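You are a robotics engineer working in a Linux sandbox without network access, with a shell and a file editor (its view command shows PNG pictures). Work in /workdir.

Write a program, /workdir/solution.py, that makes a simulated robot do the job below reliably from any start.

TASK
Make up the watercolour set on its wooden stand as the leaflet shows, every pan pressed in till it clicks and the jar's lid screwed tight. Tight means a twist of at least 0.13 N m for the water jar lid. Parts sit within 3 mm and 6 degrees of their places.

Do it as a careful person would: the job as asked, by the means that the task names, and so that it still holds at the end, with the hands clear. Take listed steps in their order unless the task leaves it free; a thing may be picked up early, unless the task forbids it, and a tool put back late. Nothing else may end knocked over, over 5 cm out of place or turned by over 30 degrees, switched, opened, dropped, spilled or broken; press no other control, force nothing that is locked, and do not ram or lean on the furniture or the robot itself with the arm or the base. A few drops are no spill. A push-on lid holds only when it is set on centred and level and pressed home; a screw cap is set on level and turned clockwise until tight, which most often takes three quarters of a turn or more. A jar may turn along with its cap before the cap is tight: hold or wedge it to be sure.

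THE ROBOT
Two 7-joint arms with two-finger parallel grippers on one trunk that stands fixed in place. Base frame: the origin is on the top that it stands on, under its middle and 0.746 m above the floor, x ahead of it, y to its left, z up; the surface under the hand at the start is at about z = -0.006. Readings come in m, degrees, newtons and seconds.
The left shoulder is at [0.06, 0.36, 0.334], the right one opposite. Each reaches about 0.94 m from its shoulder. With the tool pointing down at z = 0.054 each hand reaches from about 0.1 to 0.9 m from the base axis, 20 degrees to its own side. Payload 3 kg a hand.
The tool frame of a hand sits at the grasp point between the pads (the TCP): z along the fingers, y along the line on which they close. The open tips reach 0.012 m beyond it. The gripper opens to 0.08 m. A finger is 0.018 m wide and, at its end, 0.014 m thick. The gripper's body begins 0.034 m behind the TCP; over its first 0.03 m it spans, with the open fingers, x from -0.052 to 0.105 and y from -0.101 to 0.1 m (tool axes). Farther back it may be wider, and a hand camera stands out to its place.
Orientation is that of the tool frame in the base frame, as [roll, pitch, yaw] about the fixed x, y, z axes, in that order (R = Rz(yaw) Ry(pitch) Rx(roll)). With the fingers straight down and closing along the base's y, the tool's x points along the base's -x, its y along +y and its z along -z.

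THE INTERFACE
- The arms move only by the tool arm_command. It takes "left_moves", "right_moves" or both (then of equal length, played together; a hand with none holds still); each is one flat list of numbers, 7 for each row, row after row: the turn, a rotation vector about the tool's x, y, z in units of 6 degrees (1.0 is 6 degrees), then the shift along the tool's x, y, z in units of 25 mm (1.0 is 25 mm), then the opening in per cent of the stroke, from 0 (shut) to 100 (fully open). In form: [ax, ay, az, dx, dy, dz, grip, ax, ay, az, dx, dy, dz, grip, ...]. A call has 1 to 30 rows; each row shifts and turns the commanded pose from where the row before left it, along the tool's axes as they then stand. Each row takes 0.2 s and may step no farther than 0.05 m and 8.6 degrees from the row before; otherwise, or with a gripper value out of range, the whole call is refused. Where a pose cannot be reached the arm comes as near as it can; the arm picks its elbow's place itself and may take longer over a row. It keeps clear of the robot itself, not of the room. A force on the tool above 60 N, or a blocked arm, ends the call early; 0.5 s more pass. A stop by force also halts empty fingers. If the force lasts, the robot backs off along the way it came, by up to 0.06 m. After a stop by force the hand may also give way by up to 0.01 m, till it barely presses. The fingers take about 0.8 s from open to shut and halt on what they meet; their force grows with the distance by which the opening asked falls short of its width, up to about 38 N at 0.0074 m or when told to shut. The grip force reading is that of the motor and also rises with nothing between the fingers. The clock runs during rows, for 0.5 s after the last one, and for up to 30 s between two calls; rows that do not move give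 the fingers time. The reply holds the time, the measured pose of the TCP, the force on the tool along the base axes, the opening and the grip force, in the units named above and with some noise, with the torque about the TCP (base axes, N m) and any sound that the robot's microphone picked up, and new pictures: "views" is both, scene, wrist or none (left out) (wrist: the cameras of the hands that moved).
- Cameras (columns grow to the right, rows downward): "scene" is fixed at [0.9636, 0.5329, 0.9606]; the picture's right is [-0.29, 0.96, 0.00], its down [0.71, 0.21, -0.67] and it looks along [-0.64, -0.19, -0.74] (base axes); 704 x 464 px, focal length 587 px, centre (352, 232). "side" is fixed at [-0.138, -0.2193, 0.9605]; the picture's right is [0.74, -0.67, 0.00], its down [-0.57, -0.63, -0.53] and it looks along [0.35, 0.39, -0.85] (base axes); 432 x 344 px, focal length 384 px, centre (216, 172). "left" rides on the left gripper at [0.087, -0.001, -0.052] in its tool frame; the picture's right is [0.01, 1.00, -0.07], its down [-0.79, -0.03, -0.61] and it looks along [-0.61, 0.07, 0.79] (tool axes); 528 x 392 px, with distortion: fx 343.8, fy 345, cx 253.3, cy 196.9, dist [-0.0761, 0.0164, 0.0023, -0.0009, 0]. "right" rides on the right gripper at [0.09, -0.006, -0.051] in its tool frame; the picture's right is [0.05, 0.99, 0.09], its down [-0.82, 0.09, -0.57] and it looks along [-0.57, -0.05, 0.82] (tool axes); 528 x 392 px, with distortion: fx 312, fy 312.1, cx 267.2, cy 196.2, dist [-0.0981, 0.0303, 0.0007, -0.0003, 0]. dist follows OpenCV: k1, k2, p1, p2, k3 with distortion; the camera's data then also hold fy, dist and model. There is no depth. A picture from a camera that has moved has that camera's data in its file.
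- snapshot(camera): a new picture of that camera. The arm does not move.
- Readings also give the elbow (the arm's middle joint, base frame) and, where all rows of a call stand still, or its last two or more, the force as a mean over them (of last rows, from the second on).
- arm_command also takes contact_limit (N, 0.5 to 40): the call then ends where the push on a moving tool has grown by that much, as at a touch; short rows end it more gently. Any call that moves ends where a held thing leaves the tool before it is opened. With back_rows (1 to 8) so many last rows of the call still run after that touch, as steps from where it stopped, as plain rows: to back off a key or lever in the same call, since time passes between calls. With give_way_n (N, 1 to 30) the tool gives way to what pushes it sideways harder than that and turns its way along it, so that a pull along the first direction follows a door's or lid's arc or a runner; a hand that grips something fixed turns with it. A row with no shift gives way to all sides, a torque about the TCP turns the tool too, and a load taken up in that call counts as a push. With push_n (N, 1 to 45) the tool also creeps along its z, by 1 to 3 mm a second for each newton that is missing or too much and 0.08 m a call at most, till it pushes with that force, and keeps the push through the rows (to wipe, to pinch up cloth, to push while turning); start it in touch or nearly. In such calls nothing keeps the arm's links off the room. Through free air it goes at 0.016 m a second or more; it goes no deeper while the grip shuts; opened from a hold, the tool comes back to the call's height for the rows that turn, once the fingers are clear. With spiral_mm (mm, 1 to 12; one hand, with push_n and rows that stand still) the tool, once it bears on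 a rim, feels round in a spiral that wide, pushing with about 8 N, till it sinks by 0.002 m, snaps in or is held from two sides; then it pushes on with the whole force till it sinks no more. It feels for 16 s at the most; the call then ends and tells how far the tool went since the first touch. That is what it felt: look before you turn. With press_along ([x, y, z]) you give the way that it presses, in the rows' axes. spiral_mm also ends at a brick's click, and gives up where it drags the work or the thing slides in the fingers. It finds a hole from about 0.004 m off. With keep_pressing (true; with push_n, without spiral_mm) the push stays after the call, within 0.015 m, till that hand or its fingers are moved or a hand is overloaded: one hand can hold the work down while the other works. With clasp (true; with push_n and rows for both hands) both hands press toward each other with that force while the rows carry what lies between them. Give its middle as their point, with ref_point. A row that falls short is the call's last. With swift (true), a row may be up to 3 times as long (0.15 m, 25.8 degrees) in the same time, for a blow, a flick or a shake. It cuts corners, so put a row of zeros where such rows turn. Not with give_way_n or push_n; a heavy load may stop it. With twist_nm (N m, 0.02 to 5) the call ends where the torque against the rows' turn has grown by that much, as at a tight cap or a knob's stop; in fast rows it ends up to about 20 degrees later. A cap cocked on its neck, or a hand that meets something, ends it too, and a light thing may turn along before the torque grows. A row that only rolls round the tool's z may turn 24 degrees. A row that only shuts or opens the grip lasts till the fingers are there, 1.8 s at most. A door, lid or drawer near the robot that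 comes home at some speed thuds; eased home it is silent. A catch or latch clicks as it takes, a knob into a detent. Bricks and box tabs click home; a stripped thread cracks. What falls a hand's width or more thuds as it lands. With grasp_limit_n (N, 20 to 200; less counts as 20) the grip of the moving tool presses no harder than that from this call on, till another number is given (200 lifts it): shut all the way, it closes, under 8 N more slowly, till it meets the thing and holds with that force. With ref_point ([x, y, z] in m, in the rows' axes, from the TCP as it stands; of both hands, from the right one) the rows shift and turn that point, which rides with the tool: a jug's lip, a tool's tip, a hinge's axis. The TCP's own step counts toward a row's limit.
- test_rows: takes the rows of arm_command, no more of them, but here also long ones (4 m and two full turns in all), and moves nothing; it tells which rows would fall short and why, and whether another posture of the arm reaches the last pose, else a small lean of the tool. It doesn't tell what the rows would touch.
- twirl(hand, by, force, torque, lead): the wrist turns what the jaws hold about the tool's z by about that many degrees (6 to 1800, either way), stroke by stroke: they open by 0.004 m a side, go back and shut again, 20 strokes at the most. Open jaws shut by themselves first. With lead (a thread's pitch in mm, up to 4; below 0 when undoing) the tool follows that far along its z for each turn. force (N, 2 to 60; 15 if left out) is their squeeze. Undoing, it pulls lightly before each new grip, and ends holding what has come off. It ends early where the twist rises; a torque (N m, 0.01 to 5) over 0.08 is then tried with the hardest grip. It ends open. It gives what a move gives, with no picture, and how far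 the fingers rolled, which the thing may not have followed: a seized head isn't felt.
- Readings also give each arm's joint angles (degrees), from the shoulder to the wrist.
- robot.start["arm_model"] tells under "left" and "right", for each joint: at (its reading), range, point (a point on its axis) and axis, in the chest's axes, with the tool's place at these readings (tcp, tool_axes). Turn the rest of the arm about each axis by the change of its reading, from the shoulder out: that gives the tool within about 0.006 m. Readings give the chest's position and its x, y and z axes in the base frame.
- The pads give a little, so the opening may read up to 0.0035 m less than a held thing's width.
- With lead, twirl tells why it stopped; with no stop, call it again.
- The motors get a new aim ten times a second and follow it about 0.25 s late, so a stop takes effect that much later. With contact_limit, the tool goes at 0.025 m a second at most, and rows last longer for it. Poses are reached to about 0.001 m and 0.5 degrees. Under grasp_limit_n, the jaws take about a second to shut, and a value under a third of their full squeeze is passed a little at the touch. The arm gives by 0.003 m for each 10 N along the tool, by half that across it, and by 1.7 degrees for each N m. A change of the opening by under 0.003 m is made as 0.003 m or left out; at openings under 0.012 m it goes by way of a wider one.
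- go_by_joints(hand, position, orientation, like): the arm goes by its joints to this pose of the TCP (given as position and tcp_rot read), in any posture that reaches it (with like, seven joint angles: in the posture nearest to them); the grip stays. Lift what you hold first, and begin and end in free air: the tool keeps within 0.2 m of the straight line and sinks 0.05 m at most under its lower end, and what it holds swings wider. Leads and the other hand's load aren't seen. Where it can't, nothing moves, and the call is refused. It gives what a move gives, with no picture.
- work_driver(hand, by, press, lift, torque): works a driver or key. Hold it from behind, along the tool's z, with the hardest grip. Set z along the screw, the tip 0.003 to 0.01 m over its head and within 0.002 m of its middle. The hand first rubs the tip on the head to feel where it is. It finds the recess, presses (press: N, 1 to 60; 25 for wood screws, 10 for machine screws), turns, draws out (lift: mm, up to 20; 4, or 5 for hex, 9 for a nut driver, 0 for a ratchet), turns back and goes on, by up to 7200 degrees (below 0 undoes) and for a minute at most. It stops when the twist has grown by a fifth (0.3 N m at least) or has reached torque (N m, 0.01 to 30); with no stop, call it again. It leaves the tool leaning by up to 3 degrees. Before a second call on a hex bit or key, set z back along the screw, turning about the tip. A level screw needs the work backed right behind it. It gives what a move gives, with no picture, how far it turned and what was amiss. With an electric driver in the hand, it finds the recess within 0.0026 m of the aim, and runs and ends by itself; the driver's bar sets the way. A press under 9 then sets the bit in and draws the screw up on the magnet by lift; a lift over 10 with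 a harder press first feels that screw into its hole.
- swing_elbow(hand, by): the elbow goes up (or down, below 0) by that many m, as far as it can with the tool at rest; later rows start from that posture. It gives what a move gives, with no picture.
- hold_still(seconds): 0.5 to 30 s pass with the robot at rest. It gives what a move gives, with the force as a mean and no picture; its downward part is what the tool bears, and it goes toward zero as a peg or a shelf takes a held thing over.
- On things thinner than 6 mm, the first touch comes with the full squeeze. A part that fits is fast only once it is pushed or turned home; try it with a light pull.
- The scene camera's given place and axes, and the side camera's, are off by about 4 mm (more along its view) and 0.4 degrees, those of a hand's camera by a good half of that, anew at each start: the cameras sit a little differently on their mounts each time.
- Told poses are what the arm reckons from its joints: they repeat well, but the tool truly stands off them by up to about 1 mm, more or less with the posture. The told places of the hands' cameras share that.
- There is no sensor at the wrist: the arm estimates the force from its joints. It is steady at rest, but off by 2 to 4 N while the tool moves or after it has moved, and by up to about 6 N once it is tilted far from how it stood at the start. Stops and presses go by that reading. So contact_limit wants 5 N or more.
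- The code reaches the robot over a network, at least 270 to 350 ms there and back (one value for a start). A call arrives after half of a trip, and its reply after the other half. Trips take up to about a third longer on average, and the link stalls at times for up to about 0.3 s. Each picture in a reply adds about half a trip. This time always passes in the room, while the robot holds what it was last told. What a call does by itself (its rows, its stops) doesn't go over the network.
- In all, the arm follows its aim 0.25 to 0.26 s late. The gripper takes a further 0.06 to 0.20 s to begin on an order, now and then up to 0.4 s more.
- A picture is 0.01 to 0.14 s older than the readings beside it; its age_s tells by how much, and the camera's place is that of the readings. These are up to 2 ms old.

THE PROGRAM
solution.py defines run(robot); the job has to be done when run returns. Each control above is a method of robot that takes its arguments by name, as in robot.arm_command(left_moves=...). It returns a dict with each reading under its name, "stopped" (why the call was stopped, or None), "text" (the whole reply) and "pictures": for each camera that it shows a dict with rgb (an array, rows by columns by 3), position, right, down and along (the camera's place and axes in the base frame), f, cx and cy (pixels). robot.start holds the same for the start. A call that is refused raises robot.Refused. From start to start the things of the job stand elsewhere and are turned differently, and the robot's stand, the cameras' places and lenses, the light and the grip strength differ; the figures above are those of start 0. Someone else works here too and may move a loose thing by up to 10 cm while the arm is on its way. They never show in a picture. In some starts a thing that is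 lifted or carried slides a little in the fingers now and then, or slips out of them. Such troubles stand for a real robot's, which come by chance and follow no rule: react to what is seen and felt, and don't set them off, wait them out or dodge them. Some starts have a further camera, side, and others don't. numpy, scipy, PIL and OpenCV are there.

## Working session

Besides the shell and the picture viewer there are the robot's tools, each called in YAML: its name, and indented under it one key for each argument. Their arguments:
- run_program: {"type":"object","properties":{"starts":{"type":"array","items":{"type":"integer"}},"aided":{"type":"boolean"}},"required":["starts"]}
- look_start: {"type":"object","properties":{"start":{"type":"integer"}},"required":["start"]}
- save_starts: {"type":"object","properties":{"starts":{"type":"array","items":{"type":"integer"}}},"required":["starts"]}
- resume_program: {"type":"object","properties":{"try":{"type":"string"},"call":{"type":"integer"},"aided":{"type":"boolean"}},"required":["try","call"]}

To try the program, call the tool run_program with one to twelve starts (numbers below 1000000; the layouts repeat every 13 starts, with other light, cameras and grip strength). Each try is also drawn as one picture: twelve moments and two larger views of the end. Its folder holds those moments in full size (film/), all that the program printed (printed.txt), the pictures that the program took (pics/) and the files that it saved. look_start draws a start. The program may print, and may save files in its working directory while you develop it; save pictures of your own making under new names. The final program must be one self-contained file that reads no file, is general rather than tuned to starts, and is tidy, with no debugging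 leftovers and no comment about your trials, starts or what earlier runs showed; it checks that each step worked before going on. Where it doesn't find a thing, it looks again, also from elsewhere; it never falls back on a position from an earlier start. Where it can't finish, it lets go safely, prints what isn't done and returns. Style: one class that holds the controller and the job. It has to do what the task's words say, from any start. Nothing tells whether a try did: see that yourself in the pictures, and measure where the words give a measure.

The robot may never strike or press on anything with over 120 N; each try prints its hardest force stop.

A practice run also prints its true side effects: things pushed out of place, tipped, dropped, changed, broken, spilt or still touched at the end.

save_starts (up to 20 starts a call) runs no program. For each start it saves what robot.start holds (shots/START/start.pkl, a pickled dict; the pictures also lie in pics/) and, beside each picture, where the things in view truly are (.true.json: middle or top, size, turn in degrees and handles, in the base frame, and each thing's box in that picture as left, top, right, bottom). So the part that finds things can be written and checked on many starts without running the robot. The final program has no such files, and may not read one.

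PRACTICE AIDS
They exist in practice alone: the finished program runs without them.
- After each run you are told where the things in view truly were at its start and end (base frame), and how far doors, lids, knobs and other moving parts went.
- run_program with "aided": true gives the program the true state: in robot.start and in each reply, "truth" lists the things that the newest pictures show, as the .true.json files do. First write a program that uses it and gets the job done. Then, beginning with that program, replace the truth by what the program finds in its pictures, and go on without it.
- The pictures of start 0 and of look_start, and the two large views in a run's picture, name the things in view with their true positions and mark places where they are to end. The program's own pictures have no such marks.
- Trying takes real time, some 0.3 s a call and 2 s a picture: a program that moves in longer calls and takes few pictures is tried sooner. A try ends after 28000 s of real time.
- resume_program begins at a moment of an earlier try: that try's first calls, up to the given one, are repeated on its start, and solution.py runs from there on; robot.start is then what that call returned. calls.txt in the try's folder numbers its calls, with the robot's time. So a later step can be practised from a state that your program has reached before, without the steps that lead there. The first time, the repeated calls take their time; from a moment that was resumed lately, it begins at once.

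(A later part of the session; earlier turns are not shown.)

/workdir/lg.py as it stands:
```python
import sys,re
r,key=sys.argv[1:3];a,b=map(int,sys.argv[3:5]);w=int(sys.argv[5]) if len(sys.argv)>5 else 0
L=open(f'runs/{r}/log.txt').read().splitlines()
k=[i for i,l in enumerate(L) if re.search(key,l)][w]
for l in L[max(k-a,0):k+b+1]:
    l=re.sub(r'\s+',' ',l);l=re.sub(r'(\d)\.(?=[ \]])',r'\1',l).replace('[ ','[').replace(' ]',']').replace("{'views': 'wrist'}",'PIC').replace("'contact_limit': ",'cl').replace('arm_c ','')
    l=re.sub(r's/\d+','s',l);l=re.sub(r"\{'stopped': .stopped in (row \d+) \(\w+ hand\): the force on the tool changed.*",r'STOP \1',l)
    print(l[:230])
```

```bash
cd /workdir && python lg.py 036_start216 'PLAN black lid' 40 40 | cut -c1-240
```

```text
 #499 1179s l [357.5 199.6 28.4] [-180 13 44] F [-2 0 -1] w 11.2 
 #500 1180s l [357.2 199.2 49.3] [-180 12 45] F [-0 -0 -1] w 11.2 
 #501 1182s l [356.9 198.7 49] [-180 12 45] F [-1 -0 -0] w 35.4 PIC 
 #502 1184s l [368.5 211.1 127.4] [-180 12 45] F [-1 0 -2] w 35.4 
 #503 1185s l [368.6 210.9 127.2] [-180 12 45] F [-1 0 -2] w 35.4 PIC 
 stand 0.81 217 [0.04 0.52 -0.31 0 0 0.07]
 track blue wash brush q 0.77 0.71 shown 0.84 col 0.98 [-0.1 -0.21 0 0 0 -0.26] [355.96 197.65 19.64]
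 SEAT blue wash brush True [-0.1 -0.21 0 0 -0 -0.26]
PLAN red round brush left 0 0 lean -12 tips 0.5 0 cost 0.39 3.56 None [54 24 19 122 7 36 -101] [7 -7 17 160 16 39 -125]
 #504 1188s go_by l [259.2 1 180.6] [-180 12 28] F [-0 0 -2] w 35.4 q [35 -8 24 152 24 39 -113] dq 0 
 #505 1190s go_by l [209 -100.6 168.2] [-180 12 14] F [-2 0 -2] w 35.4 q [49 6 20 139 16 38 -110] dq 2 
 #506 1192s go_by l [209.3 -190.1 117.6] [-180 12 14] F [-2 1 -2] w 35.4 q [54 24 19 122 7 36 -101] dq 0 
 #507 1193s l [209.5 -190.1 117.8] [-180 12 14] F [-2 0 -2] w 22.3 PIC 
 track red round brush q 0.92 0.91 shown 0.88 col 2.14 [-1.53 1.17 0 0 0 -0.58] [193.17 -195.32 10.23]
 #508 1195s l [194.1 -195.2 40] [-180 12 13] F [-1 1 -2] w 22.3 
 #509 1196s l [194.3 -195.1 40.3] [-180 12 14] F [-1 0 -2] w 22.3 PIC 
 track red round brush q 0.82 0.83 shown 0.85 col 2.04 [0.29 0.21 0 0 0 -0.02] [192.94 -195.59 10.23]
 #510 1198s l [194.3 -195.4 20.3] [180 12 13] F [-2 1 -2] w 22.3 {cl9} 
 #511 1199s l [194.3 -195.3 20.4] [180 12 13] F [-2 1 -2] w 7 
 gripped -1.76 [0.36 -0.03 0.38 0.34 0.1 -0.29] red round brush [0.77 0 10.23 1.24 -167.51 11.71]
 #512 1201s l [210.5 -190.8 118.9] [-180 12 13] F [-1 1 -3] w 7 
 #513 1203s go_by l [210.6 -100.5 169.1] [-180 12 13] F [-2 1 -3] w 7 q [44 6 26 139 15 38 -110] dq 2 
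 #514 1204s go_by l [259.6 9.4 179.5] [-176 11 28] F [-2 -1 -1] w 7 q [32 -7 26 151 20 43 -110] dq 1 
 #515 1206s go_by l [360.3 220.1 128.1] [-172 12 46] F [-1 1 -4] w 7 q [8 -7 16 160 16 39 -125] dq 1 
 #516 1207s l [360.3 219.6 128.2] [-172 12 46] F [-1 1 -4] w 7 PIC 
 stand 0.82 129 [0.75 -0.41 -0.48 0 0 0]
 #517 1210s l [339.2 214.9 48.9] [-172 12 46] F [-2 -0 -3] w 7 
 #518 1211s l [339.3 214.8 49.1] [-172 12 46] F [-2 -0 -3] w 7 PIC 
 stand 0.69 233 [-0.09 0.04 0.34 0 0 -0.16]
 #519 1213s l [339.8 214.8 37.3] [-172 12 46] F [-1 1 -2] w 7 {cl7} 
 #520 1215s l [340.3 214.1 29.9] [-172 12 46] F [-4 0 2] w 7 {cl7} 
 INSERT red round brush (0, 0) [0.36 -0.59 0.33] [-3.5 0.1 2]
 #521 1217s l [340.2 214.1 29.8] [-172 12 46] F [-2 -0 -2] w 11.1 
 #522 1219s l [338.7 215 47.9] [-172 12 46] F [-2 0 -2] w 11.1 
 #523 1220s l [339 215 47.9] [-172 12 46] F [-2 0 -2] w 35 PIC 
 #524 1223s l [358.8 219.2 125.5] [-172 12 46] F [-3 -0 -3] w 35 
 #525 1224s l [358.8 219.1 125.2] [-172 12 46] F [-3 -0 -2] w 35 PIC 
 stand 0.79 217 [-0.46 1.05 -0.05 0 0 -0.2]
 track red round brush q 0.78 0.71 shown 0.85 col 1.32 [0.46 -0.22 0 0 0 -0.08] [338.61 213.92 19.45]
 SEAT red round brush True [0.46 -0.22 0 -0 -0 -0.08]
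PLAN black lid left 306 90 lean 36 tips 2.5 0 cost 5.57 3.67 None [56 14 15 142 44 46 34] [62 12 -8 132 7 72 4]
 #526 1236s go_by l [120.9 -55.2 93.5] [-180 -36 180] F [-1 -1 -2] w 35 q [54 14 17 142 44 46 34] dq 2 
 #527 1237s l [120.7 -55.2 93.4] [-180 -36 180] F [-1 -1 -2] w 53 PIC 
 track black lid q 0.79 0.79 shown 1 col 2.09 [2.29 -0.25 -0.62 0 0 0] [70.54 -53.53 -3.38]
 #528 1239s l [75 -53.2 28.1] [-180 -36 180] F [-1 0 -2] w 53 
 #529 1240s l [75.3 -53.1 28.4] [-180 -36 180] F [-1 0 -3] w 53 PIC 
 track black lid q 0.9 0.92 shown 1 col 1.9 [-0.96 0.27 2.12 0 0 -0] [69.76 -54.15 -1.26]
 #530 1242s l [74.3 -54.7 10.4] [-180 -36 -180] F [-1 -2 -1] w 53 {cl9} 
 #531 1244s l [74.2 -54.6 10.2] [-180 -36 -180] F [-1 -1 -1] w 36.6 
 gripped -2.32 [-0.22 0.44 -0.15 -0.1 -0.2 0.14] black lid [-3.18 0 11.87 -106.52 106.52 -34.82]
 #532 1246s l [121.4 -54.2 95.5] [-180 -36 180] F [-2 -2 -3] w 36.6 
 #533 1248s go_by l [274.1 36.1 145.1] [180 -36 134] F [-2 -1 -4] w 36.6 q [60 12 -5 132 6 72 4] dq 3 
 #534 1250s l [273.7 35.9 144.9] [180 -36 134] F [-2 -1 -4] w 36.6 PIC 
 stand 0.96 109 [2.99 1.03 0.97 0 0 -0.07]
 #535 1252s l [239 66.2 81.1] [-180 -36 134] F [2 -1 -2] w 36.6 
 #536 1253s l [239.1 66.2 81.2] [180 -36 134] F [2 -1 -2] w 36.6 PIC 
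 stand 1 181 [0.09 0.14 0.11 0 0 -0.02]
 #537 1255s l [239.4 66.8 68.2] [180 -36 134] F [-1 -3 -3] w 36.6 {cl7} 
 #538 1258s l [239.6 66.6 61.1] [-180 -36 134] F [0 -1 -1] w 36.6 {cl7} STOP row 9
 INSERT black lid (0, 0) [0.39 -0.01 0.08] [0.2 -1.1 -1.1]
 #539 1259s l [239.6 66.6 61] [-180 -36 134] F [0 -1 -2] w 41.7 
 #540 1261s l [238.8 66.8 80.8] [180 -36 134] F [-1 -1 -2] w 41.7 
 #541 1262s l [239.1 66.6 81.1] [180 -36 134] F [0 -0 -3] w 65.6 PIC 
 #542 1264s l [272 32.5 146.3] [180 -36 134] F [-1 -1 -2] w 65.6 
 #543 1266s l [271.7 32.6 145.8] [180 -36 134] F [-1 -1 -2] w 65.6 PIC 
 stand 0.99 180 [0.11 0.14 -0.01 0 0 -0]
 track black lid q 0.85 0.87 shown 1 col 2.86 [0.13 0.4 -1.77 0 0 0] [236.31 69.25 47.79]
 SEAT black lid True [0.13 0.4 -1.77 0 0 0]
 #544 1270s go_by l [236.5 69.9 158.2] [-180 -0 -146] F [-0 1 -2] w 65.6 q [52 -16 8 167 5 29 90] dq 3 
 #545 1272s l [235.9 69.3 77] [-180 -0 -146] F [-2 0 -0] w 52.5 
 #546 1273s l [235.6 69.5 58.6] [-180 0 -146] F [-1 0 -2] w 52.5 {cl9} 
 #547 1281s twirl l [236 69.1 58.2] [180 0 154] F [-0 0 -0] w 58.1 {'by': 60, 'force': 20, 'torque': 0.18, 'lead': 3.0} {'fingers rolled': 60.0, 'strokes': 1}
 #548 1284s l [236.4 69.5 56.6] [180 0 -146] F [-2 -1 -2] w 53.2 
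 #549 1292s twirl l [236.4 69.1 56.3] [180 -0 154] F [-1 -0 -2] w 58.1 {'by': 60, 'force': 20, 'torque': 0.18, 'lead': 3.0} {'fingers rolled': 60.0, 'strokes': 1}
 #550 1295s l [235.7 70 56] [-180 -0 -146] F [-1 0 -1] w 53.2 
 #551 1302s twirl l [235.5 69.6 55.5] [180 0 154] F [1 -0 -2] w 58.3 {'by': 60, 'force': 20, 'torque': 0.18, 'lead': 3.0} {'fingers rolled': 60.0, 'strokes': 1}
 #552 1305s l [236.8 69.8 57.3] [-180 -0 -146] F [-1 0 -1] w 53.4 
 #553 1313s twirl l [236.6 70.2 56.5] [-180 -0 154] F [-1 1 -2] w 58.3 {'by': 60, 'force': 20, 'torque': 0.18, 'lead': 3.0} {'fingers rolled': 60.0, 'strokes': 1}
 #554 1316s l [236.2 69.6 55.7] [180 0 -146] F [-1 1 -1] w 53.4 
 #555 1323s twirl l [236.4 69.5 55.2] [180 0 154] F [-2 1 -2] w 58.1 {'by': 60, 'force': 20, 'torque': 0.18, 'lead': 3.0} {'fingers rolled': 60.0, 'strokes': 1}
 #556 1326s l [236.1 69.4 54.6] [180 -0 -146] F [-2 -0 -2] w 53.2 
```

View /workdir/runs/036_start216/film.png

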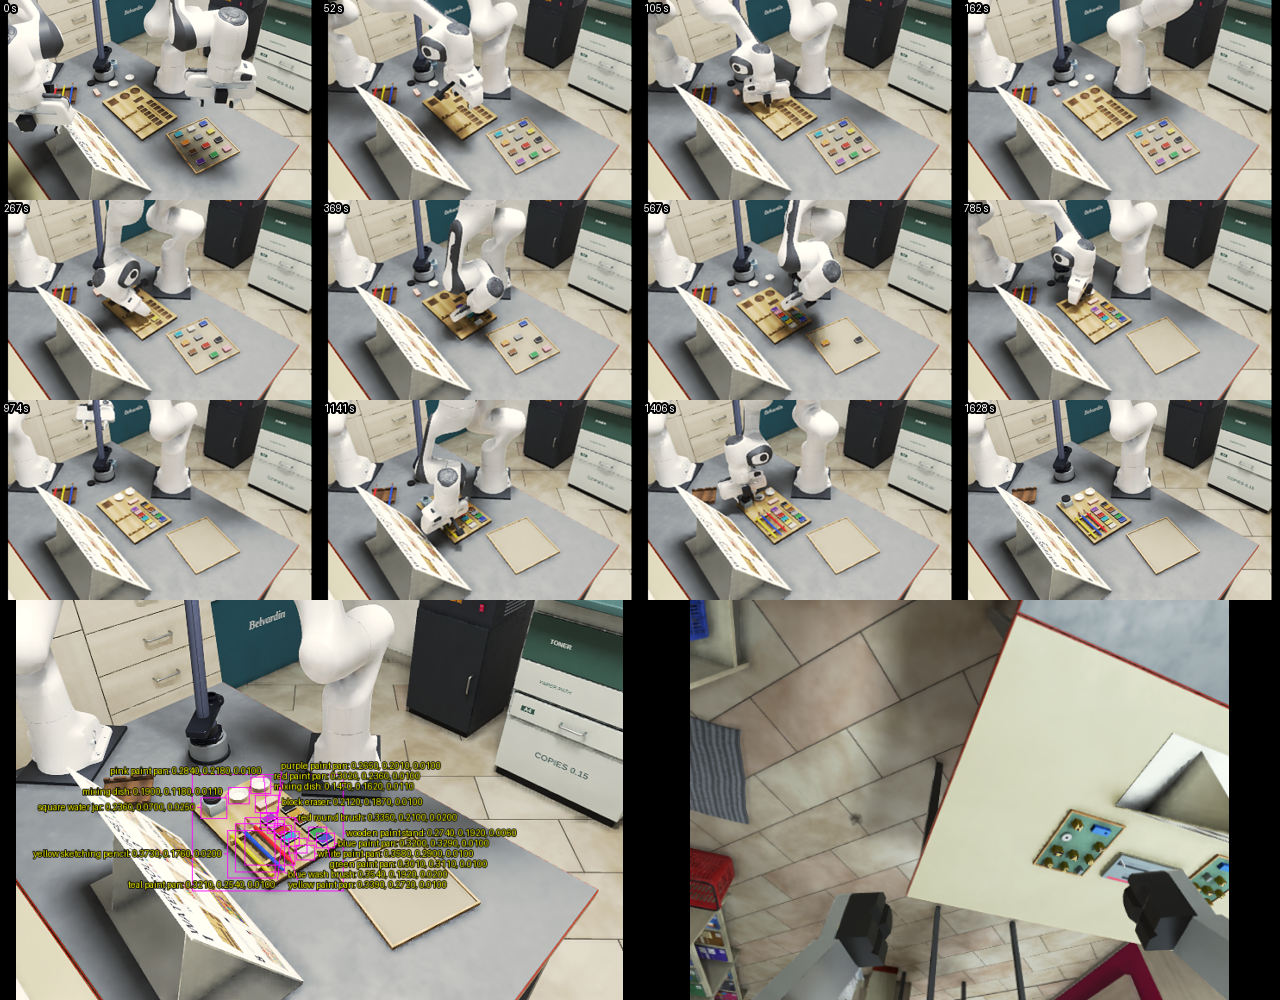

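```bash
cd /workdir && kill 10005 10007 10008; python lg.py 036_start216 '#557 ' 0 400 | cut -c1-170 | awk 'NR<30 || NR>95'; grep -c . mc3.out
```

```text
 #557 1334s twirl l [235.6 69.8 54.1] [-180 0 154] F [-1 -0 -2] w 58.1 {'by': 60, 'force': 20, 'torque': 0.18, 'lead': 3.0} {'fingers rolled': 60.0, 'strokes': 1}
 #558 1337s l [236.6 69.5 55.7] [180 -0 -146] F [-2 -0 -3] w 53.2 
 #559 1343s twirl l [236.3 69.4 55.3] [180 -0 -171] F [-2 1 -1] w 58.3 {'by': 25, 'force': 20, 'torque': 0.08, 'lead': 3.0} {'fingers rolled': 25.0, 'strokes': 1}
 #560 1345s l [236.2 69.8 54.9] [-180 0 -146] F [-1 0 -3] w 53.4 
 #561 1352s twirl l [235.9 69.6 54.6] [180 0 -171] F [-2 -0 -1] w 58.3 {'by': 25, 'force': 20, 'torque': 0.08, 'lead': 3.0} {'fingers rolled': 25.0, 'strokes': 1}
 #562 1354s l [236.2 70.2 54.3] [180 -0 -146] F [-2 -0 -1] w 53.4 
 #563 1360s twirl l [236.2 69.9 54] [-180 -0 -171] F [-2 1 -1] w 58 {'by': 25, 'force': 20, 'torque': 0.08, 'lead': 3.0} {'fingers rolled': 25.0, 'strokes': 1}
 #564 1362s l [236.4 69.7 53.8] [-180 -0 -146] F [-1 -0 -1] w 53 
 #565 1369s twirl l [236.3 69.4 53.9] [-180 0 -171] F [-2 1 -2] w 57.5 {'by': 25, 'force': 20, 'torque': 0.08, 'lead': 3.0} {'fingers rolled': 25.0, 'strokes': 1}
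 #566 1371s l [236.3 70.5 54.8] [180 0 -146] F [-2 2 -3] w 53.4 
 #567 1378s twirl l [236.5 69.9 54.5] [180 -0 -171] F [-2 0 -2] w 57.8 {'by': 25, 'force': 20, 'torque': 0.08, 'lead': 3.0} {'fingers rolled': 25.0, 'strokes': 1}
 #568 1379s l [235.8 69.9 53.8] [180 -0 -146] F [-1 1 -2] w 52.9 
 #569 1386s twirl l [236.1 69.7 53.5] [180 0 -171] F [-2 0 -2] w 58.1 {'by': 25, 'force': 20, 'torque': 0.08, 'lead': 3.0} {'fingers rolled': 25.0, 'strokes': 1}
 #570 1388s l [235.8 69.8 54.3] [180 -0 -146] F [-0 0 -1] w 53.2 
 #571 1395s twirl l [235.7 70.3 53.9] [-180 -0 -171] F [-1 -1 -3] w 58.3 {'by': 25, 'force': 20, 'torque': 0.08, 'lead': 3.0} {'fingers rolled': 25.0, 'strokes': 1}
 #572 1397s l [236.2 69.4 55] [180 0 -146] F [-3 -1 -2] w 53.4 
 #573 1404s twirl l [235.5 69.4 54.6] [180 0 -171] F [-1 -0 -1] w 58.1 {'by': 25, 'force': 20, 'torque': 0.08, 'lead': 3.0} {'fingers rolled': 25.0, 'strokes': 1}
 #574 1406s l [236.7 69.4 54] [-180 -0 -146] F [-2 1 -2] w 53 
 #575 1412s twirl l [236.3 69.5 53.8] [180 0 -171] F [-3 -1 -2] w 57.5 {'by': 25, 'force': 20, 'torque': 0.08, 'lead': 3.0} {'fingers rolled': 25.0, 'strokes': 1}
 #576 1414s l [236.4 69.7 53.5] [-180 -0 -146] F [-2 1 -2] w 53.4 
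 #577 1421s twirl l [236.3 69.6 53.9] [-180 0 -171] F [-2 1 -2] w 57.5 {'by': 25, 'force': 20, 'torque': 0.08, 'lead': 3.0} {'fingers rolled': 25.0, 'strokes': 1}
 #578 1423s l [236.5 69.7 53.7] [-180 -0 -146] F [-1 0 0] w 52.5 
 #579 1429s twirl l [236.4 69.6 53.7] [-180 0 -171] F [-3 1 -1] w 58.1 {'by': 25, 'force': 20, 'torque': 0.08, 'lead': 3.0} {'fingers rolled': 25.0, 'strokes': 1}
 #580 1431s l [236.7 69.6 54.4] [-180 -0 -146] F [-0 0 0] w 53 
 #581 1433s l [236.8 69.6 54.4] [-180 -0 -146] F [-0 0 1] w 37.6 
 #582 1434s l [236.8 69.6 54.4] [-180 -0 -146] F [-0 0 1] w 37.6 
 #583 1435s l [236.8 69.6 54.4] [-180 -0 -147] F [-2 -0 -2] w 37.6 
 #584 1436s l [236.7 69.7 54.4] [-180 -0 -147] F [-3 0 -2] w 37.6 
 #585 1437s l [236.7 69.7 54.4] [-180 -0 -148] F [-2 -0 -0] w 37.6 
 #652 1511s l [236.5 69.4 54.3] [-180 0 -174] F [-0 -0 -2] w 37.6 
 #653 1512s l [236.5 69.4 54.3] [-180 0 -175] F [-1 -1 -2] w 37.6 
 #654 1514s l [236.5 69.4 54.3] [-180 0 -175] F [-1 -1 -2] w 37.6 
 #655 1515s l [236.5 69.4 54.3] [-180 0 -175] F [-2 -0 -1] w 37.6 
 #656 1516s l [236.5 69.4 54.2] [-180 0 -175] F [-2 -0 -2] w 52.5 
 #657 1518s l [236.5 69.5 54.4] [180 -0 -146] F [-2 0 -2] w 52.5 
 #658 1525s twirl l [236.2 69.5 54.3] [180 0 -171] F [-2 0 -1] w 58.3 {'by': 25, 'force': 20, 'torque': 0.08, 'lead': 3.0} {'fingers rolled': 25.0, 'strokes': 1}
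 #659 1526s l [236.5 69.8 54] [180 -0 -146] F [-2 2 -1] w 53.4 
 #660 1528s l [236.3 69.4 54.9] [-180 -0 -146] F [-2 -1 2] w 37.1 
 #661 1530s l [236.3 69.5 54.9] [180 -0 -146] F [-1 0 -1] w 37.1 
 #662 1531s l [236.4 69.5 54.9] [-180 -0 -147] F [-3 -0 -2] w 37.1 
 #663 1532s l [236.3 69.5 54.9] [-180 -0 -147] F [-2 -0 -2] w 37.1 
 #664 1533s l [236.3 69.5 54.9] [180 -0 -147] F [-3 -0 -1] w 37.1 
 #665 1534s l [236.3 69.7 54.9] [180 -0 -148] F [-3 1 -1] w 37.1 
 #666 1535s l [236.3 69.7 54.9] [-180 -0 -148] F [-2 1 -1] w 37.1 
 #667 1536s l [236.3 69.7 54.9] [-180 -0 -148] F [-2 0 -1] w 37.1 
 #668 1537s l [236.3 69.7 54.9] [180 -0 -149] F [-1 0 -2] w 37.1 
 #669 1538s l [236.3 69.7 54.9] [180 -0 -149] F [-2 -1 -2] w 37.1 
 #670 1540s l [236.3 69.8 54.9] [-180 -0 -150] F [-2 0 -2] w 37.1 
 #671 1541s l [236.3 69.8 54.8] [180 -0 -150] F [-2 0 -2] w 37.1 
 #672 1542s l [236.3 69.8 54.8] [-180 -0 -150] F [-0 0 -2] w 37.1 
 #673 1543s l [236.3 69.8 54.8] [180 -0 -151] F [-0 -0 -2] w 37.1 
 #674 1544s l [236.3 69.8 54.8] [-180 -0 -151] F [-2 0 -3] w 37.1 
 #675 1545s l [236.3 69.8 54.8] [-180 -0 -152] F [-2 -0 -2] w 37.1 
 #676 1546s l [236.3 69.8 54.8] [-180 -0 -152] F [-2 -0 -2] w 37.1 
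 #677 1547s l [236.3 69.7 54.8] [-180 -0 -152] F [-3 -1 -0] w 37.1 
 #678 1548s l [236.3 69.7 54.8] [-180 -0 -153] F [-1 -0 -0] w 37.1 
 #679 1550s l [236.3 69.7 54.8] [-180 -0 -153] F [-1 0 -0] w 37.1 
 #680 1551s l [236.3 69.7 54.8] [-180 -0 -154] F [-0 0 -1] w 37.1 
 #681 1552s l [236.3 69.7 54.8] [-180 -0 -154] F [0 1 -1] w 37.1 
 #682 1553s l [236.3 69.7 54.8] [-180 -0 -154] F [-1 1 -2] w 37.1 
 #683 1554s l [236.4 69.7 54.8] [-180 -0 -155] F [-2 1 -1] w 37.1 
 #684 1555s l [236.4 69.7 54.8] [-180 -0 -155] F [-0 2 -2] w 37.1 
 #685 1556s l [236.4 69.7 54.8] [-180 -0 -155] F [-1 1 -2] w 37.1 
 #686 1557s l [236.4 69.7 54.8] [-180 -0 -156] F [-1 1 -2] w 37.1 
 #687 1558s l [236.4 69.7 54.8] [-180 -0 -156] F [-2 1 -2] w 37.1 
 #688 1559s l [236.4 69.7 54.8] [-180 -0 -157] F [-3 1 -2] w 37.1 
 #689 1560s l [236.4 69.7 54.8] [-180 -0 -157] F [-3 2 -1] w 37.1 
 #690 1562s l [236.4 69.7 54.8] [-180 -0 -158] F [-2 2 -2] w 37.1 
 #691 1563s l [236.4 69.7 54.8] [-180 -0 -158] F [-2 2 -2] w 37.1 
 #692 1564s l [236.4 69.7 54.8] [-180 -0 -158] F [-2 0 -3] w 37.1 
 #693 1565s l [236.4 69.7 54.8] [-180 -0 -159] F [-2 1 -2] w 37.1 
 #694 1566s l [236.4 69.7 54.7] [-180 -0 -159] F [-1 1 -1] w 37.1 
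 #695 1567s l [236.4 69.7 54.7] [-180 -0 -159] F [-2 0 -2] w 37.1 
 #696 1568s l [236.4 69.6 54.7] [-180 -0 -160] F [-2 -1 -2] w 37.1 
 #697 1569s l [236.4 69.6 54.7] [-180 -0 -160] F [-3 -3 -2] w 37.1 
 #698 1570s l [236.4 69.6 54.7] [-180 -0 -161] F [-2 -2 -2] w 37.1 
 #699 1571s l [236.4 69.6 54.7] [-180 -0 -161] F [-2 -2 -2] w 37.1 
 #700 1572s l [236.4 69.6 54.7] [-180 -0 -161] F [-2 -1 -2] w 37.1 
 #701 1574s l [236.4 69.6 54.7] [-180 -0 -162] F [-1 -2 -2] w 37.1 
 #702 1575s l [236.4 69.6 54.7] [-180 -0 -162] F [-1 -1 -2] w 37.1 
 #703 1576s l [236.4 69.6 54.7] [-180 -0 -163] F [-2 -1 -2] w 37.1 
 #704 1577s l [236.4 69.6 54.7] [-180 -0 -163] F [-1 -0 -3] w 37.1 
 #705 1578s l [236.4 69.6 54.7] [-180 -0 -163] F [-2 -0 -2] w 37.1 
 #706 1579s l [236.4 69.6 54.7] [-180 -0 -164] F [-2 -0 -2] w 37.1 
 #707 1580s l [236.4 69.6 54.7] [-180 -0 -164] F [-2 0 -3] w 37.1 
 #708 1581s l [236.4 69.6 54.7] [-180 -0 -164] F [-2 1 -2] w 37.1 
 #709 1582s l [236.4 69.6 54.7] [-180 -0 -165] F [-2 0 -2] w 37.1 
 #710 1583s l [236.4 69.6 54.7] [-180 -0 -165] F [-3 0 -2] w 37.1 
 #711 1584s l [236.4 69.6 54.7] [-180 -0 -166] F [-2 0 -1] w 37.1 
 #712 1586s l [236.4 69.6 54.7] [-180 -0 -166] F [-2 1 -1] w 37.1 
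 #713 1587s l [236.4 69.6 54.7] [-180 -0 -167] F [-2 -1 -1] w 37.1 
 #714 1588s l [236.3 69.6 54.7] [-180 -0 -167] F [-2 0 -2] w 37.1 
 #715 1589s l [236.3 69.5 54.7] [-180 -0 -168] F [-2 1 -1] w 37.1 
 #716 1590s l [236.3 69.5 54.7] [-180 -0 -168] F [-2 1 -1] w 37.1 
 #717 1591s l [236.3 69.5 54.7] [-180 -0 -168] F [-2 1 -2] w 37.1 
 #718 1592s l [236.3 69.5 54.7] [-180 -0 -168] F [-2 0 -2] w 37.1 
 #719 1593s l [236.3 69.5 54.6] [-180 -0 -169] F [-2 1 -2] w 37.1 
 #720 1594s l [236.3 69.5 54.6] [-180 -0 -169] F [-2 0 -2] w 37.1 
 #721 1596s l [236.3 69.6 54.6] [-180 -0 -170] F [-1 -0 -2] w 53 
NIP 24 -0.11 0.18 -0.03
 #722 1598s l [236.3 69.6 54.6] [-180 -0 -170] F [-1 -1 -2] w 37.1 
 #723 1599s l [236.3 69.6 54.6] [-180 -0 -170] F [-2 1 -1] w 37.1 
 #724 1600s l [236.3 69.6 54.6] [-180 -0 -170] F [-2 1 -1] w 37.1 
 #725 1601s l [236.4 69.5 54.6] [-180 -0 -171] F [-2 1 -2] w 37.1 
 #726 1602s l [236.4 69.5 54.6] [-180 -0 -171] F [-2 1 -2] w 37.1 
 #727 1603s l [236.4 69.5 54.6] [-180 -0 -171] F [-3 1 -2] w 37.1 
 #728 1604s l [236.5 69.5 54.6] [-180 -0 -171] F [-2 1 -2] w 37.1 
 #729 1606s l [236.5 69.6 54.5] [-180 -0 -172] F [-1 -1 -0] w 53 
NIP 26.4 -0.03 0.37 -0.03
 #730 1607s l [236.5 69.5 54.6] [-180 -0 -172] F [-1 -1 -0] w 53 
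 #731 1609s l [236.4 70.1 54.2] [-180 -0 -146] F [-2 -2 -3] w 53 
TWIRL True 7.27 5.35
 #732 1610s l [236.7 70.1 74.2] [-180 -0 -146] F [-2 0 -2] w 53 
 #733 1612s l [236.7 70 74.1] [-180 -0 -146] F [-2 0 -2] w 77 PIC 
 #734 1614s l [235.7 70.5 154.2] [-180 -0 -146] F [-2 -0 -4] w 77 
 #735 1615s l [235.8 70.3 154.2] [-180 -0 -146] F [-2 -0 -4] w 77 PIC 
 stand 0.8 277 [1.05 1.25 -0.71 0 0 -0.1]
 track black lid q 0.95 1 shown 0.7 col 0.48 [0.56 -1.36 -1.93 0 0 0] [234.87 68.28 45.16]
 SEAT black lid True [0.69 -0.96 -3.69 0 0 0]
 #736 1618s go_by l [229.8 112.8 151.1] [-180 -28 150] F [-1 -2 -1] w 77 q [60 -8 -10 156 10 58 13] dq 5 
 #737 1619s l [229.8 112.8 151] [-180 -28 150] F [-2 -2 -1] w 80.1 PIC 
 stand 0.89 123 [-0.31 -1.39 0.25 0 0 -0.04]
 OVER pale pink eraser True 1 [-0.16 0.28 0 0 0 0.13]
 OVER white dish True 1 [-0.01 0.41 0 0 0 -0]
 OVER white dish True 1 [-0.23 -0.32 0 0 0 0]
 OVER black lid True 0.92 [-1.12 0.15 0 0 0 0]
 #738 1622s go_by l [355.1 192.3 157.5] [-180 -12 150] F [-2 -0 -2] w 80.1 q [34 -11 -5 159 -1 44 0] dq 1 
 #739 1623s l [354.8 191.8 157.5] [-180 -12 150] F [-2 -0 -2] w 80.1 PIC 
 stand 0.91 96 [-0.23 -0.31 -0.09 0 0 -0.01]
 OVER yellow pencil True 0.9 [-2.35 0.56 0 0 0 0.32]
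 OVER blue wash brush True 0.98 [-1.64 1 0 0 0 0.23]
 OVER red round brush True 0.98 [-1.4 -0.59 0 0 0 0.13]
 #740 1624s l [354.8 191.9 157.5] [-180 -12 150] F [-2 -0 -2] w 80.1 
 #741 1628s go_by l [230.8 656.5 508.9] [180 0 -165] F [-2 -1 -0] w 80.1 q [-57 -38 -2 128 -1 90 -44] dq 3 
97
```

```bash
cd /workdir && cat tr.py; grep -h OVER runs/03[3-6]*/log.txt | grep -v -e dish -e eraser -e jar | cut -c1-100
```

```text
"""errors of the true end places (pasted on stdin, one 'at the end' line for each start)"""
import sys,re,numpy as np
from scipy.optimize import least_squares
W=[(-132+26.5*i,y) for y in(-12,-68) for i in range(6)]
for l in sys.stdin:
    T=[(n.strip(),np.array([float(x),float(y)])*1000,float(a)) for n,x,y,a in re.findall(r'([a-z ]+?) (?:middle )?\[(\S+), (\S+), \S+\], turned (\S+)',l)]
    if not T:continue
    def loc(v,p):
        a=np.radians(v[2]);return (p-v[:2])@np.array([[np.cos(a),-np.sin(a)],[np.sin(a),np.cos(a)]])
    def err(v,n,p):
        c=W if 'pan' in n else [(116,-67),(116,-5)] if 'dish' in n else [{'stand':(0,0),'jar':(116,63),'eraser':(50,-40),'pencil':(-58,82.5),'brush':(-56.3,57 if 'wash' in n else 31.5)}[n.split()[-1]]]
        return min((loc(v,p)-np.multiply(q,v[3]) for q in c),key=np.linalg.norm)
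    v=least_squares(lambda v:np.concatenate([err(v,n,p) for n,p,_ in T if 'brush' not in n and 'pencil' not in n]),[*T[0][1],T[0][2],1.02]).x
    print(l[:4],v.round(2),'others max %.1f'%max(np.linalg.norm(err(v,n,p)) for n,p,_ in T if 'brush' not in n and 'pencil' not in n),*[n.split()[-2]+str(err(v,n,p).round(1)) for n,p,_ in T if 'brush' in n or 'pencil' in n])
  OVER black lid True 1. [-0.45 -0.15  0.    0.    0.   -0.  ]
  OVER yellow pencil True 0.86 [ 0.04  1.07  0.    0.    0.   -0.52]
  OVER blue wash brush True 1. [0.22 0.81 0.   0.   0.   0.  ]
  OVER red round brush True 0.89 [ 0.98 -0.12  0.    0.    0.   -0.1 ]
  OVER black lid True 0.97 [ 0.4   0.21  0.    0.    0.   -0.  ]
  OVER yellow pencil True 0.85 [ 0.14  0.38  0.    0.    0.   -0.25]
  OVER blue wash brush True 0.97 [ 0.61 -0.3   0.    0.    0.   -0.17]
  OVER red round brush True 0.94 [ 0.48 -0.45  0.    0.    0.   -0.16]
  OVER black lid True 0.86 [-0.18 -0.45  0.    0.    0.   -0.  ]
  OVER yellow pencil True 0.85 [0.08 0.7  0.   0.   0.   0.17]
  OVER blue wash brush True 0.93 [ 0.06  0.83  0.    0.    0.   -0.46]
  OVER red round brush True 0.9 [0.05 0.22 0.   0.   0.   0.41]
  OVER black lid True 0.93 [-0.04 -0.63  0.    0.    0.   -0.  ]
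  OVER yellow pencil True 0.86 [ 0.01  1.18  0.    0.    0.   -0.05]
  OVER blue wash brush True 0.98 [ 0.59  0.02  0.    0.    0.   -0.12]
  OVER red round brush True 0.98 [ 0.71 -0.24  0.    0.    0.   -0.24]
  OVER black lid True 0.82 [ 0.16 -0.4   0.    0.    0.   -0.  ]
  OVER yellow pencil True 0.9 [-1.53  1.    0.    0.    0.    0.54]
  OVER blue wash brush True 0.99 [-1.   -0.09  0.    0.    0.   -0.07]
  OVER red round brush True 0.87 [ 0.64 -0.3   0.    0.    0.    0.22]
  OVER black lid True 0.95 [-0.08 -1.05  0.    0.    0.   -0.  ]
  OVER yellow pencil True 0.87 [ 0.14 -0.1   0.    0.    0.   -0.25]
  OVER blue wash brush True 0.96 [-0.02  0.86  0.    0.    0.   -0.15]
  OVER red round brush True 0.9 [ 0.41 -0.31  0.    0.    0.   -0.24]
  OVER black lid True 0.9 [-0.13 -0.67  0.    0.    0.   -0.  ]
  OVER yellow pencil True 0.91 [-0.15 -0.06  0.    0.    0.   -0.03]
  OVER blue wash brush True 0.91 [ 0.2  -0.14  0.    0.    0.   -0.  ]
  OVER red round brush True 0.93 [ 0.48 -0.14  0.    0.    0.    0.18]
  OVER black lid True 0.95 [ 0.3   0.27  0.    0.    0.   -0.  ]
  OVER yellow pencil True 0.99 [ 0.3  -0.35  0.    0.    0.   -0.18]
  OVER blue wash brush True 0.99 [ 0.58  0.41  0.    0.    0.   -0.11]
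  OVER red round brush True 0.95 [ 0.75 -0.58  0.    0.    0.   -0.07]
  OVER black lid True 0.95 [-0.42 -0.32  0.    0.    0.   -0.  ]
  OVER yellow pencil True 0.98 [-0.07 -0.01  0.    0.    0.    0.27]
  OVER blue wash brush True 0.85 [-0.4   0.74  0.    0.    0.    0.04]
  OVER red round brush True 0.81 [-0.64 -0.53  0.    0.    0.    0.08]
  OVER black lid True 0.93 [-0.25  0.29  0.    0.    0.   -0.  ]
  OVER yellow pencil True 0.82 [0.83 0.43 0.   0.   0.   0.24]
  OVER blue wash brush True 0.91 [ 0.53  0.6   0.    0.    0.   -0.15]
  OVER red round brush True 0.91 [-0.27 -0.08  0.    0.    0.   -0.08]
  OVER black lid True 0.78 [-0.14 -0.34  0.    0.    0.   -0.  ]
  OVER yellow pencil True 0.92 [0.07 0.14 0.   0.   0.   0.4 ]
  OVER blue wash brush True 0.92 [ 0.03 -0.11  0.    0.    0.   -0.05]
  OVER red round brush True 0.99 [ 0.22 -0.45  0.    0.    0.   -0.15]
  OVER black lid True 0.92 [-1.12  0.15  0.    0.    0.    0.  ]
  OVER yellow pencil True 0.9 [-2.35  0.56  0.    0.    0.    0.32]
  OVER blue wash brush True 0.98 [-1.64  1.    0.    0.    0.    0.23]
  OVER red round brush True 0.98 [-1.4  -0.59  0.    0.    0.    0.13]
```

```bash
cd /workdir; python lg.py 036_start216 '^leaflet' 3 0 | cut -c1-200
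```

```text
calib 1 [252.92 216.22 7.8] -134.88 0.9729 0.26 [0.88 1.07 2.4 0.35 -0.23 0.2] [-1.15 0.49 1.6 -0.38 -0.01 -0.32] [0.98 1 1.02] [0.98 1.01 1]
 #46 110s go_by r [355.9 84.9 197.3] [180 10 145] F [-0 1 -0] w 0 q [78 9 -20 129 -10 43 100] dq 3 
 #47 112s r [355.9 85.2 197.2] [-180 10 145] F [-0 1 -0] w 79.9 PIC 
leaflet 1 [-1.75 -2.45 3.36 0.02 0.17 0.24] ['white', 'yellow', 'teal', 'red', 'pink', 'purple', 'blue', 'green', 'grey', 'brown', 'orange', 'black'] 2.88 ['yellow', 'blue', 'red'] 4.07
```

```bash
cd /workdir && ls runs/036_start216/pics | grep -E '^04[5-9]'; python -c "
from PIL import Image
a=Image.open('runs/036_start216/pics/047_right.png').convert('RGB').resize((1056,784),Image.LANCZOS)
a.save('v/a.png')
"; ls v | head -50
```

```text
046_left.json
046_left.png
049_left.json
049_left.png
006_start0.pkl
006_start2.pkl
006_start5.pkl
006_start8.pkl
a.png
b.png
bench.pkl
c.png
o1
o2
s1.txt
s2.txt
s3.txtTraceback (most recent call last):
  File "<string>", line 3, in <module>
    a=Image.open('runs/036_start216/pics/047_right.png').convert('RGB').resize((1056,784),Image.LANCZOS)
      ~~~~~~~~~~^^^^^^^^^^^^^^^^^^^^^^^^^^^^^^^^^^^^^^^^
    fp = builtins.open(filename, "rb")
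FileNotFoundError: [Errno 2] No such file or directory: 'runs/036_start216/pics/047_right.png'
```

```bash
cd /workdir && cat t7.py; ls runs/036_start216/pics | grep png | head -24 | tr '\n' ' '
```

```text
from dev import *
import sys
r=sys.argv[1];j=job(r);P={p.n:p for p in load(r,j.mount)}
ims=[]
for n in map(int,sys.argv[2:]):
    im=(255*(P[n].rgb[...,::-1]/255)**.8).astype(np.uint8).copy();cv2.putText(im,str(n),(5,20),0,.6,(0,255,0),2);ims.append(im)
sheet(ims,3 if len(ims)!=4 else 2)
000_left.png 000_right.png 000_scene.png 000_side.png 007_left.png 010_left.png 012_left.png 016_right.png 019_right.png 021_right.png 025_right.png 029_right.png 033_right.png 044_left.png 046_left.png 049_left.png 061_right.png 065_right.png 068_right.png 071_right.png 079_left.png 084_left.png 087_left.png 089_left.png 
```

```bash
cd /workdir && python -c "
from PIL import Image
a=Image.open('runs/036_start216/pics/061_right.png').convert('RGB').resize((1056,784),Image.LANCZOS)
a.save('v/a.png')
"
```

```text
(no output)
```

View /workdir/v/a.png

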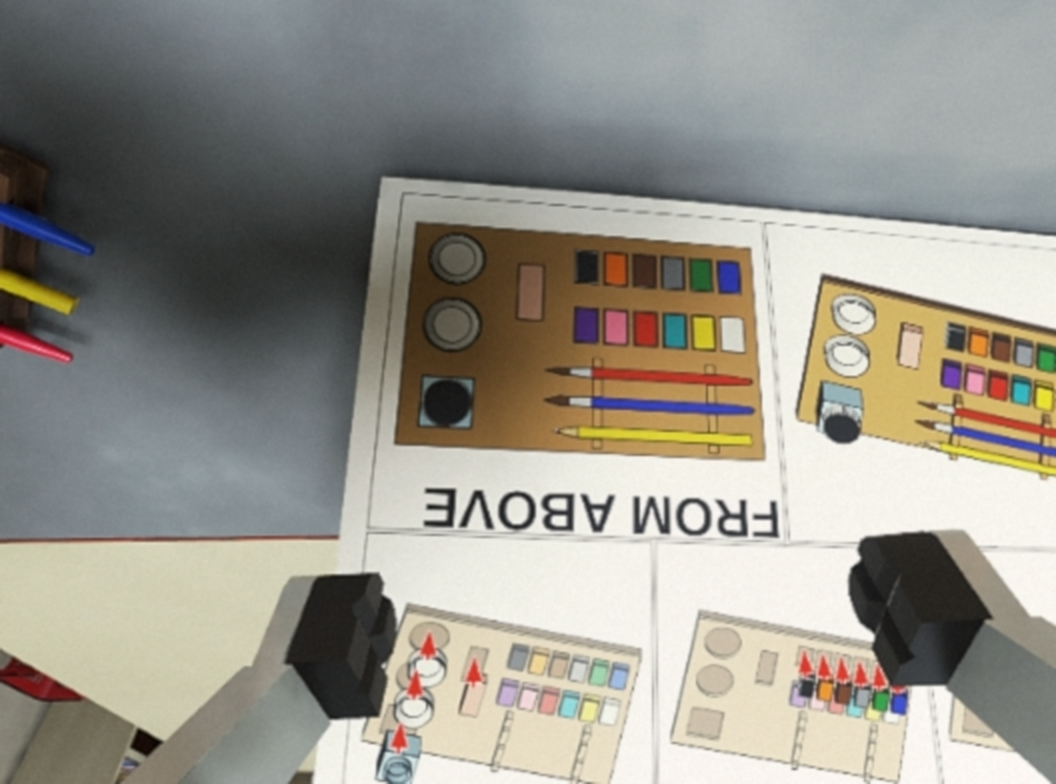

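```bash
cd /workdir && cat src/40* | head -50; python -c "
from PIL import Image
import glob
ims=[Image.open(f).convert('RGB') for f in sorted(glob.glob('runs/036_start216/pics/0[012][0-9]_*t.png'))[2:8]]
s=Image.new('RGB',(528*3,392*2))
for i,a in enumerate(ims): s.paste(a,(528*(i%3),392*(i//3)))
s.save('v/a.png')
"
```

```text
# ---------------------------------------------------------------- the set, at its nominal size

# The stand's frame lies in the middle of its top face: x toward the dishes' end, y toward the brush rests.
BOARD, BOARD_HEIGHT, WELL_DEPTH = (310, 200), 17.0, 5.0
PAN_WELLS = [[(-132 + 26.5 * i, y) for i in range(6)] for y in (-12, -68)]  # in the order of the leaflet's steps
PAN_ORDER = [1, 5, 0, 2, 3, 4, *range(6, 12)]  # the two by the rests are held by their long sides, so they go in first
ERASER_WELL, DISH_WELLS, JAR_WELL = (50, -40), [(116, -67), (116, -5)], (116, 63)
NOTCHES, NOTCH_FLOOR = [(-60, 82.5), (-60, 57), (-60, 31.5)], 8.0
RESTS, REST_HALF, REST_GRIP = [(-110, 57.2, 7), (-10, 57.2, 7)], (4, 38.8, 7), (-10, 44, 3)
STAND_EDGES = np.vstack(
    [rectangle(shift(*well), 21.8, 32.8, 8, OUTWARD) for row in PAN_WELLS for well in row]
    + [circle(shift(*well), 24.6, 24, OUTWARD) for well in DISH_WELLS]
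    + [rectangle(shift(*ERASER_WELL), 23.2, 53.2, 7, OUTWARD), rectangle(shift(*JAR_WELL), 43.1, 43.1, 7, OUTWARD),
       rectangle(np.eye(4), *BOARD, 9)])
TRAY_FLOOR, RACK_FLOOR = 7.0, 15.0
CLICK_DEPTH = 1.7  # how far a pan sinks as it clicks
LID_FLOOR, LID_TRAVEL, LID_PITCH = 36.2, 5.5, 3.0  # where the lid meets the thread, and how it goes down from there
TABLE_TINT = (0.97, 1.0, 1.03)

# The easel's frame lies on the table under the middle of the leaflet's lower edge.
EASEL_DEPTH = 230.0
SHEET_SIZE, SHEET = (411, 294), shift(z=6) @ turn(X, 60) @ shift(y=147)
PLAN = SHEET @ shift(123.3, -84.8) @ scaling(134 / BOARD[X])  # the stand's frame in the drawing "from above"
PLAN_EDGES = rectangle(np.eye(4), *BOARD, 15, OUTWARD)
EASEL_EDGES = np.vstack([rectangle(SHEET, *SHEET_SIZE, 15), moved(PLAN, PLAN_EDGES)])


def spots(xs, ys, z):
    return np.array([(x, y, z) for x in xs for y in ys], float)


def find_stand(pictures):
    """The stand's pose and its size against the nominal one, or None."""
    guesses = []
    for picture in pictures:
        eye = picture.eye
        plane = shift(*(eye[:3, 3] + eye[:3, Z] * (BOARD_HEIGHT - 5 - eye[Z, 3]) / eye[Z, Z]))
        for size in (0.95, 1.0, 1.05, 1.1):
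            outline = moved(scaling(size), STAND_EDGES[1::4])
            guesses += [(score, pose, size, picture)
                        for score, pose in scan(picture, outline, plane, (330, 330), 4, range(0, 360, 3), 1)]
    for _, pose, size, picture in sorted(guesses, key=lambda guess: -guess[0])[:6]:
        for shown, spread, reaches in (([picture], [6, 6, 0.1, 0, 0, 2, 0.03], (6, 4, 2)),
                                       (pictures, [6, 6, 8, 0, 0, 2, 0.03], (5, 4, 3))):
            fit = fit_edges(shown, lambda v, p: moved(inv(p.eye) @ pose @ to_pose(v) @ scaling(size + v[6]), STAND_EDGES),
                            spread, reaches)
            pose, size = pose @ to_pose(fit.values), size + fit.values[6]
            if len(shown) == 1 and fit.quality < 0.65:
                break
        else:
```

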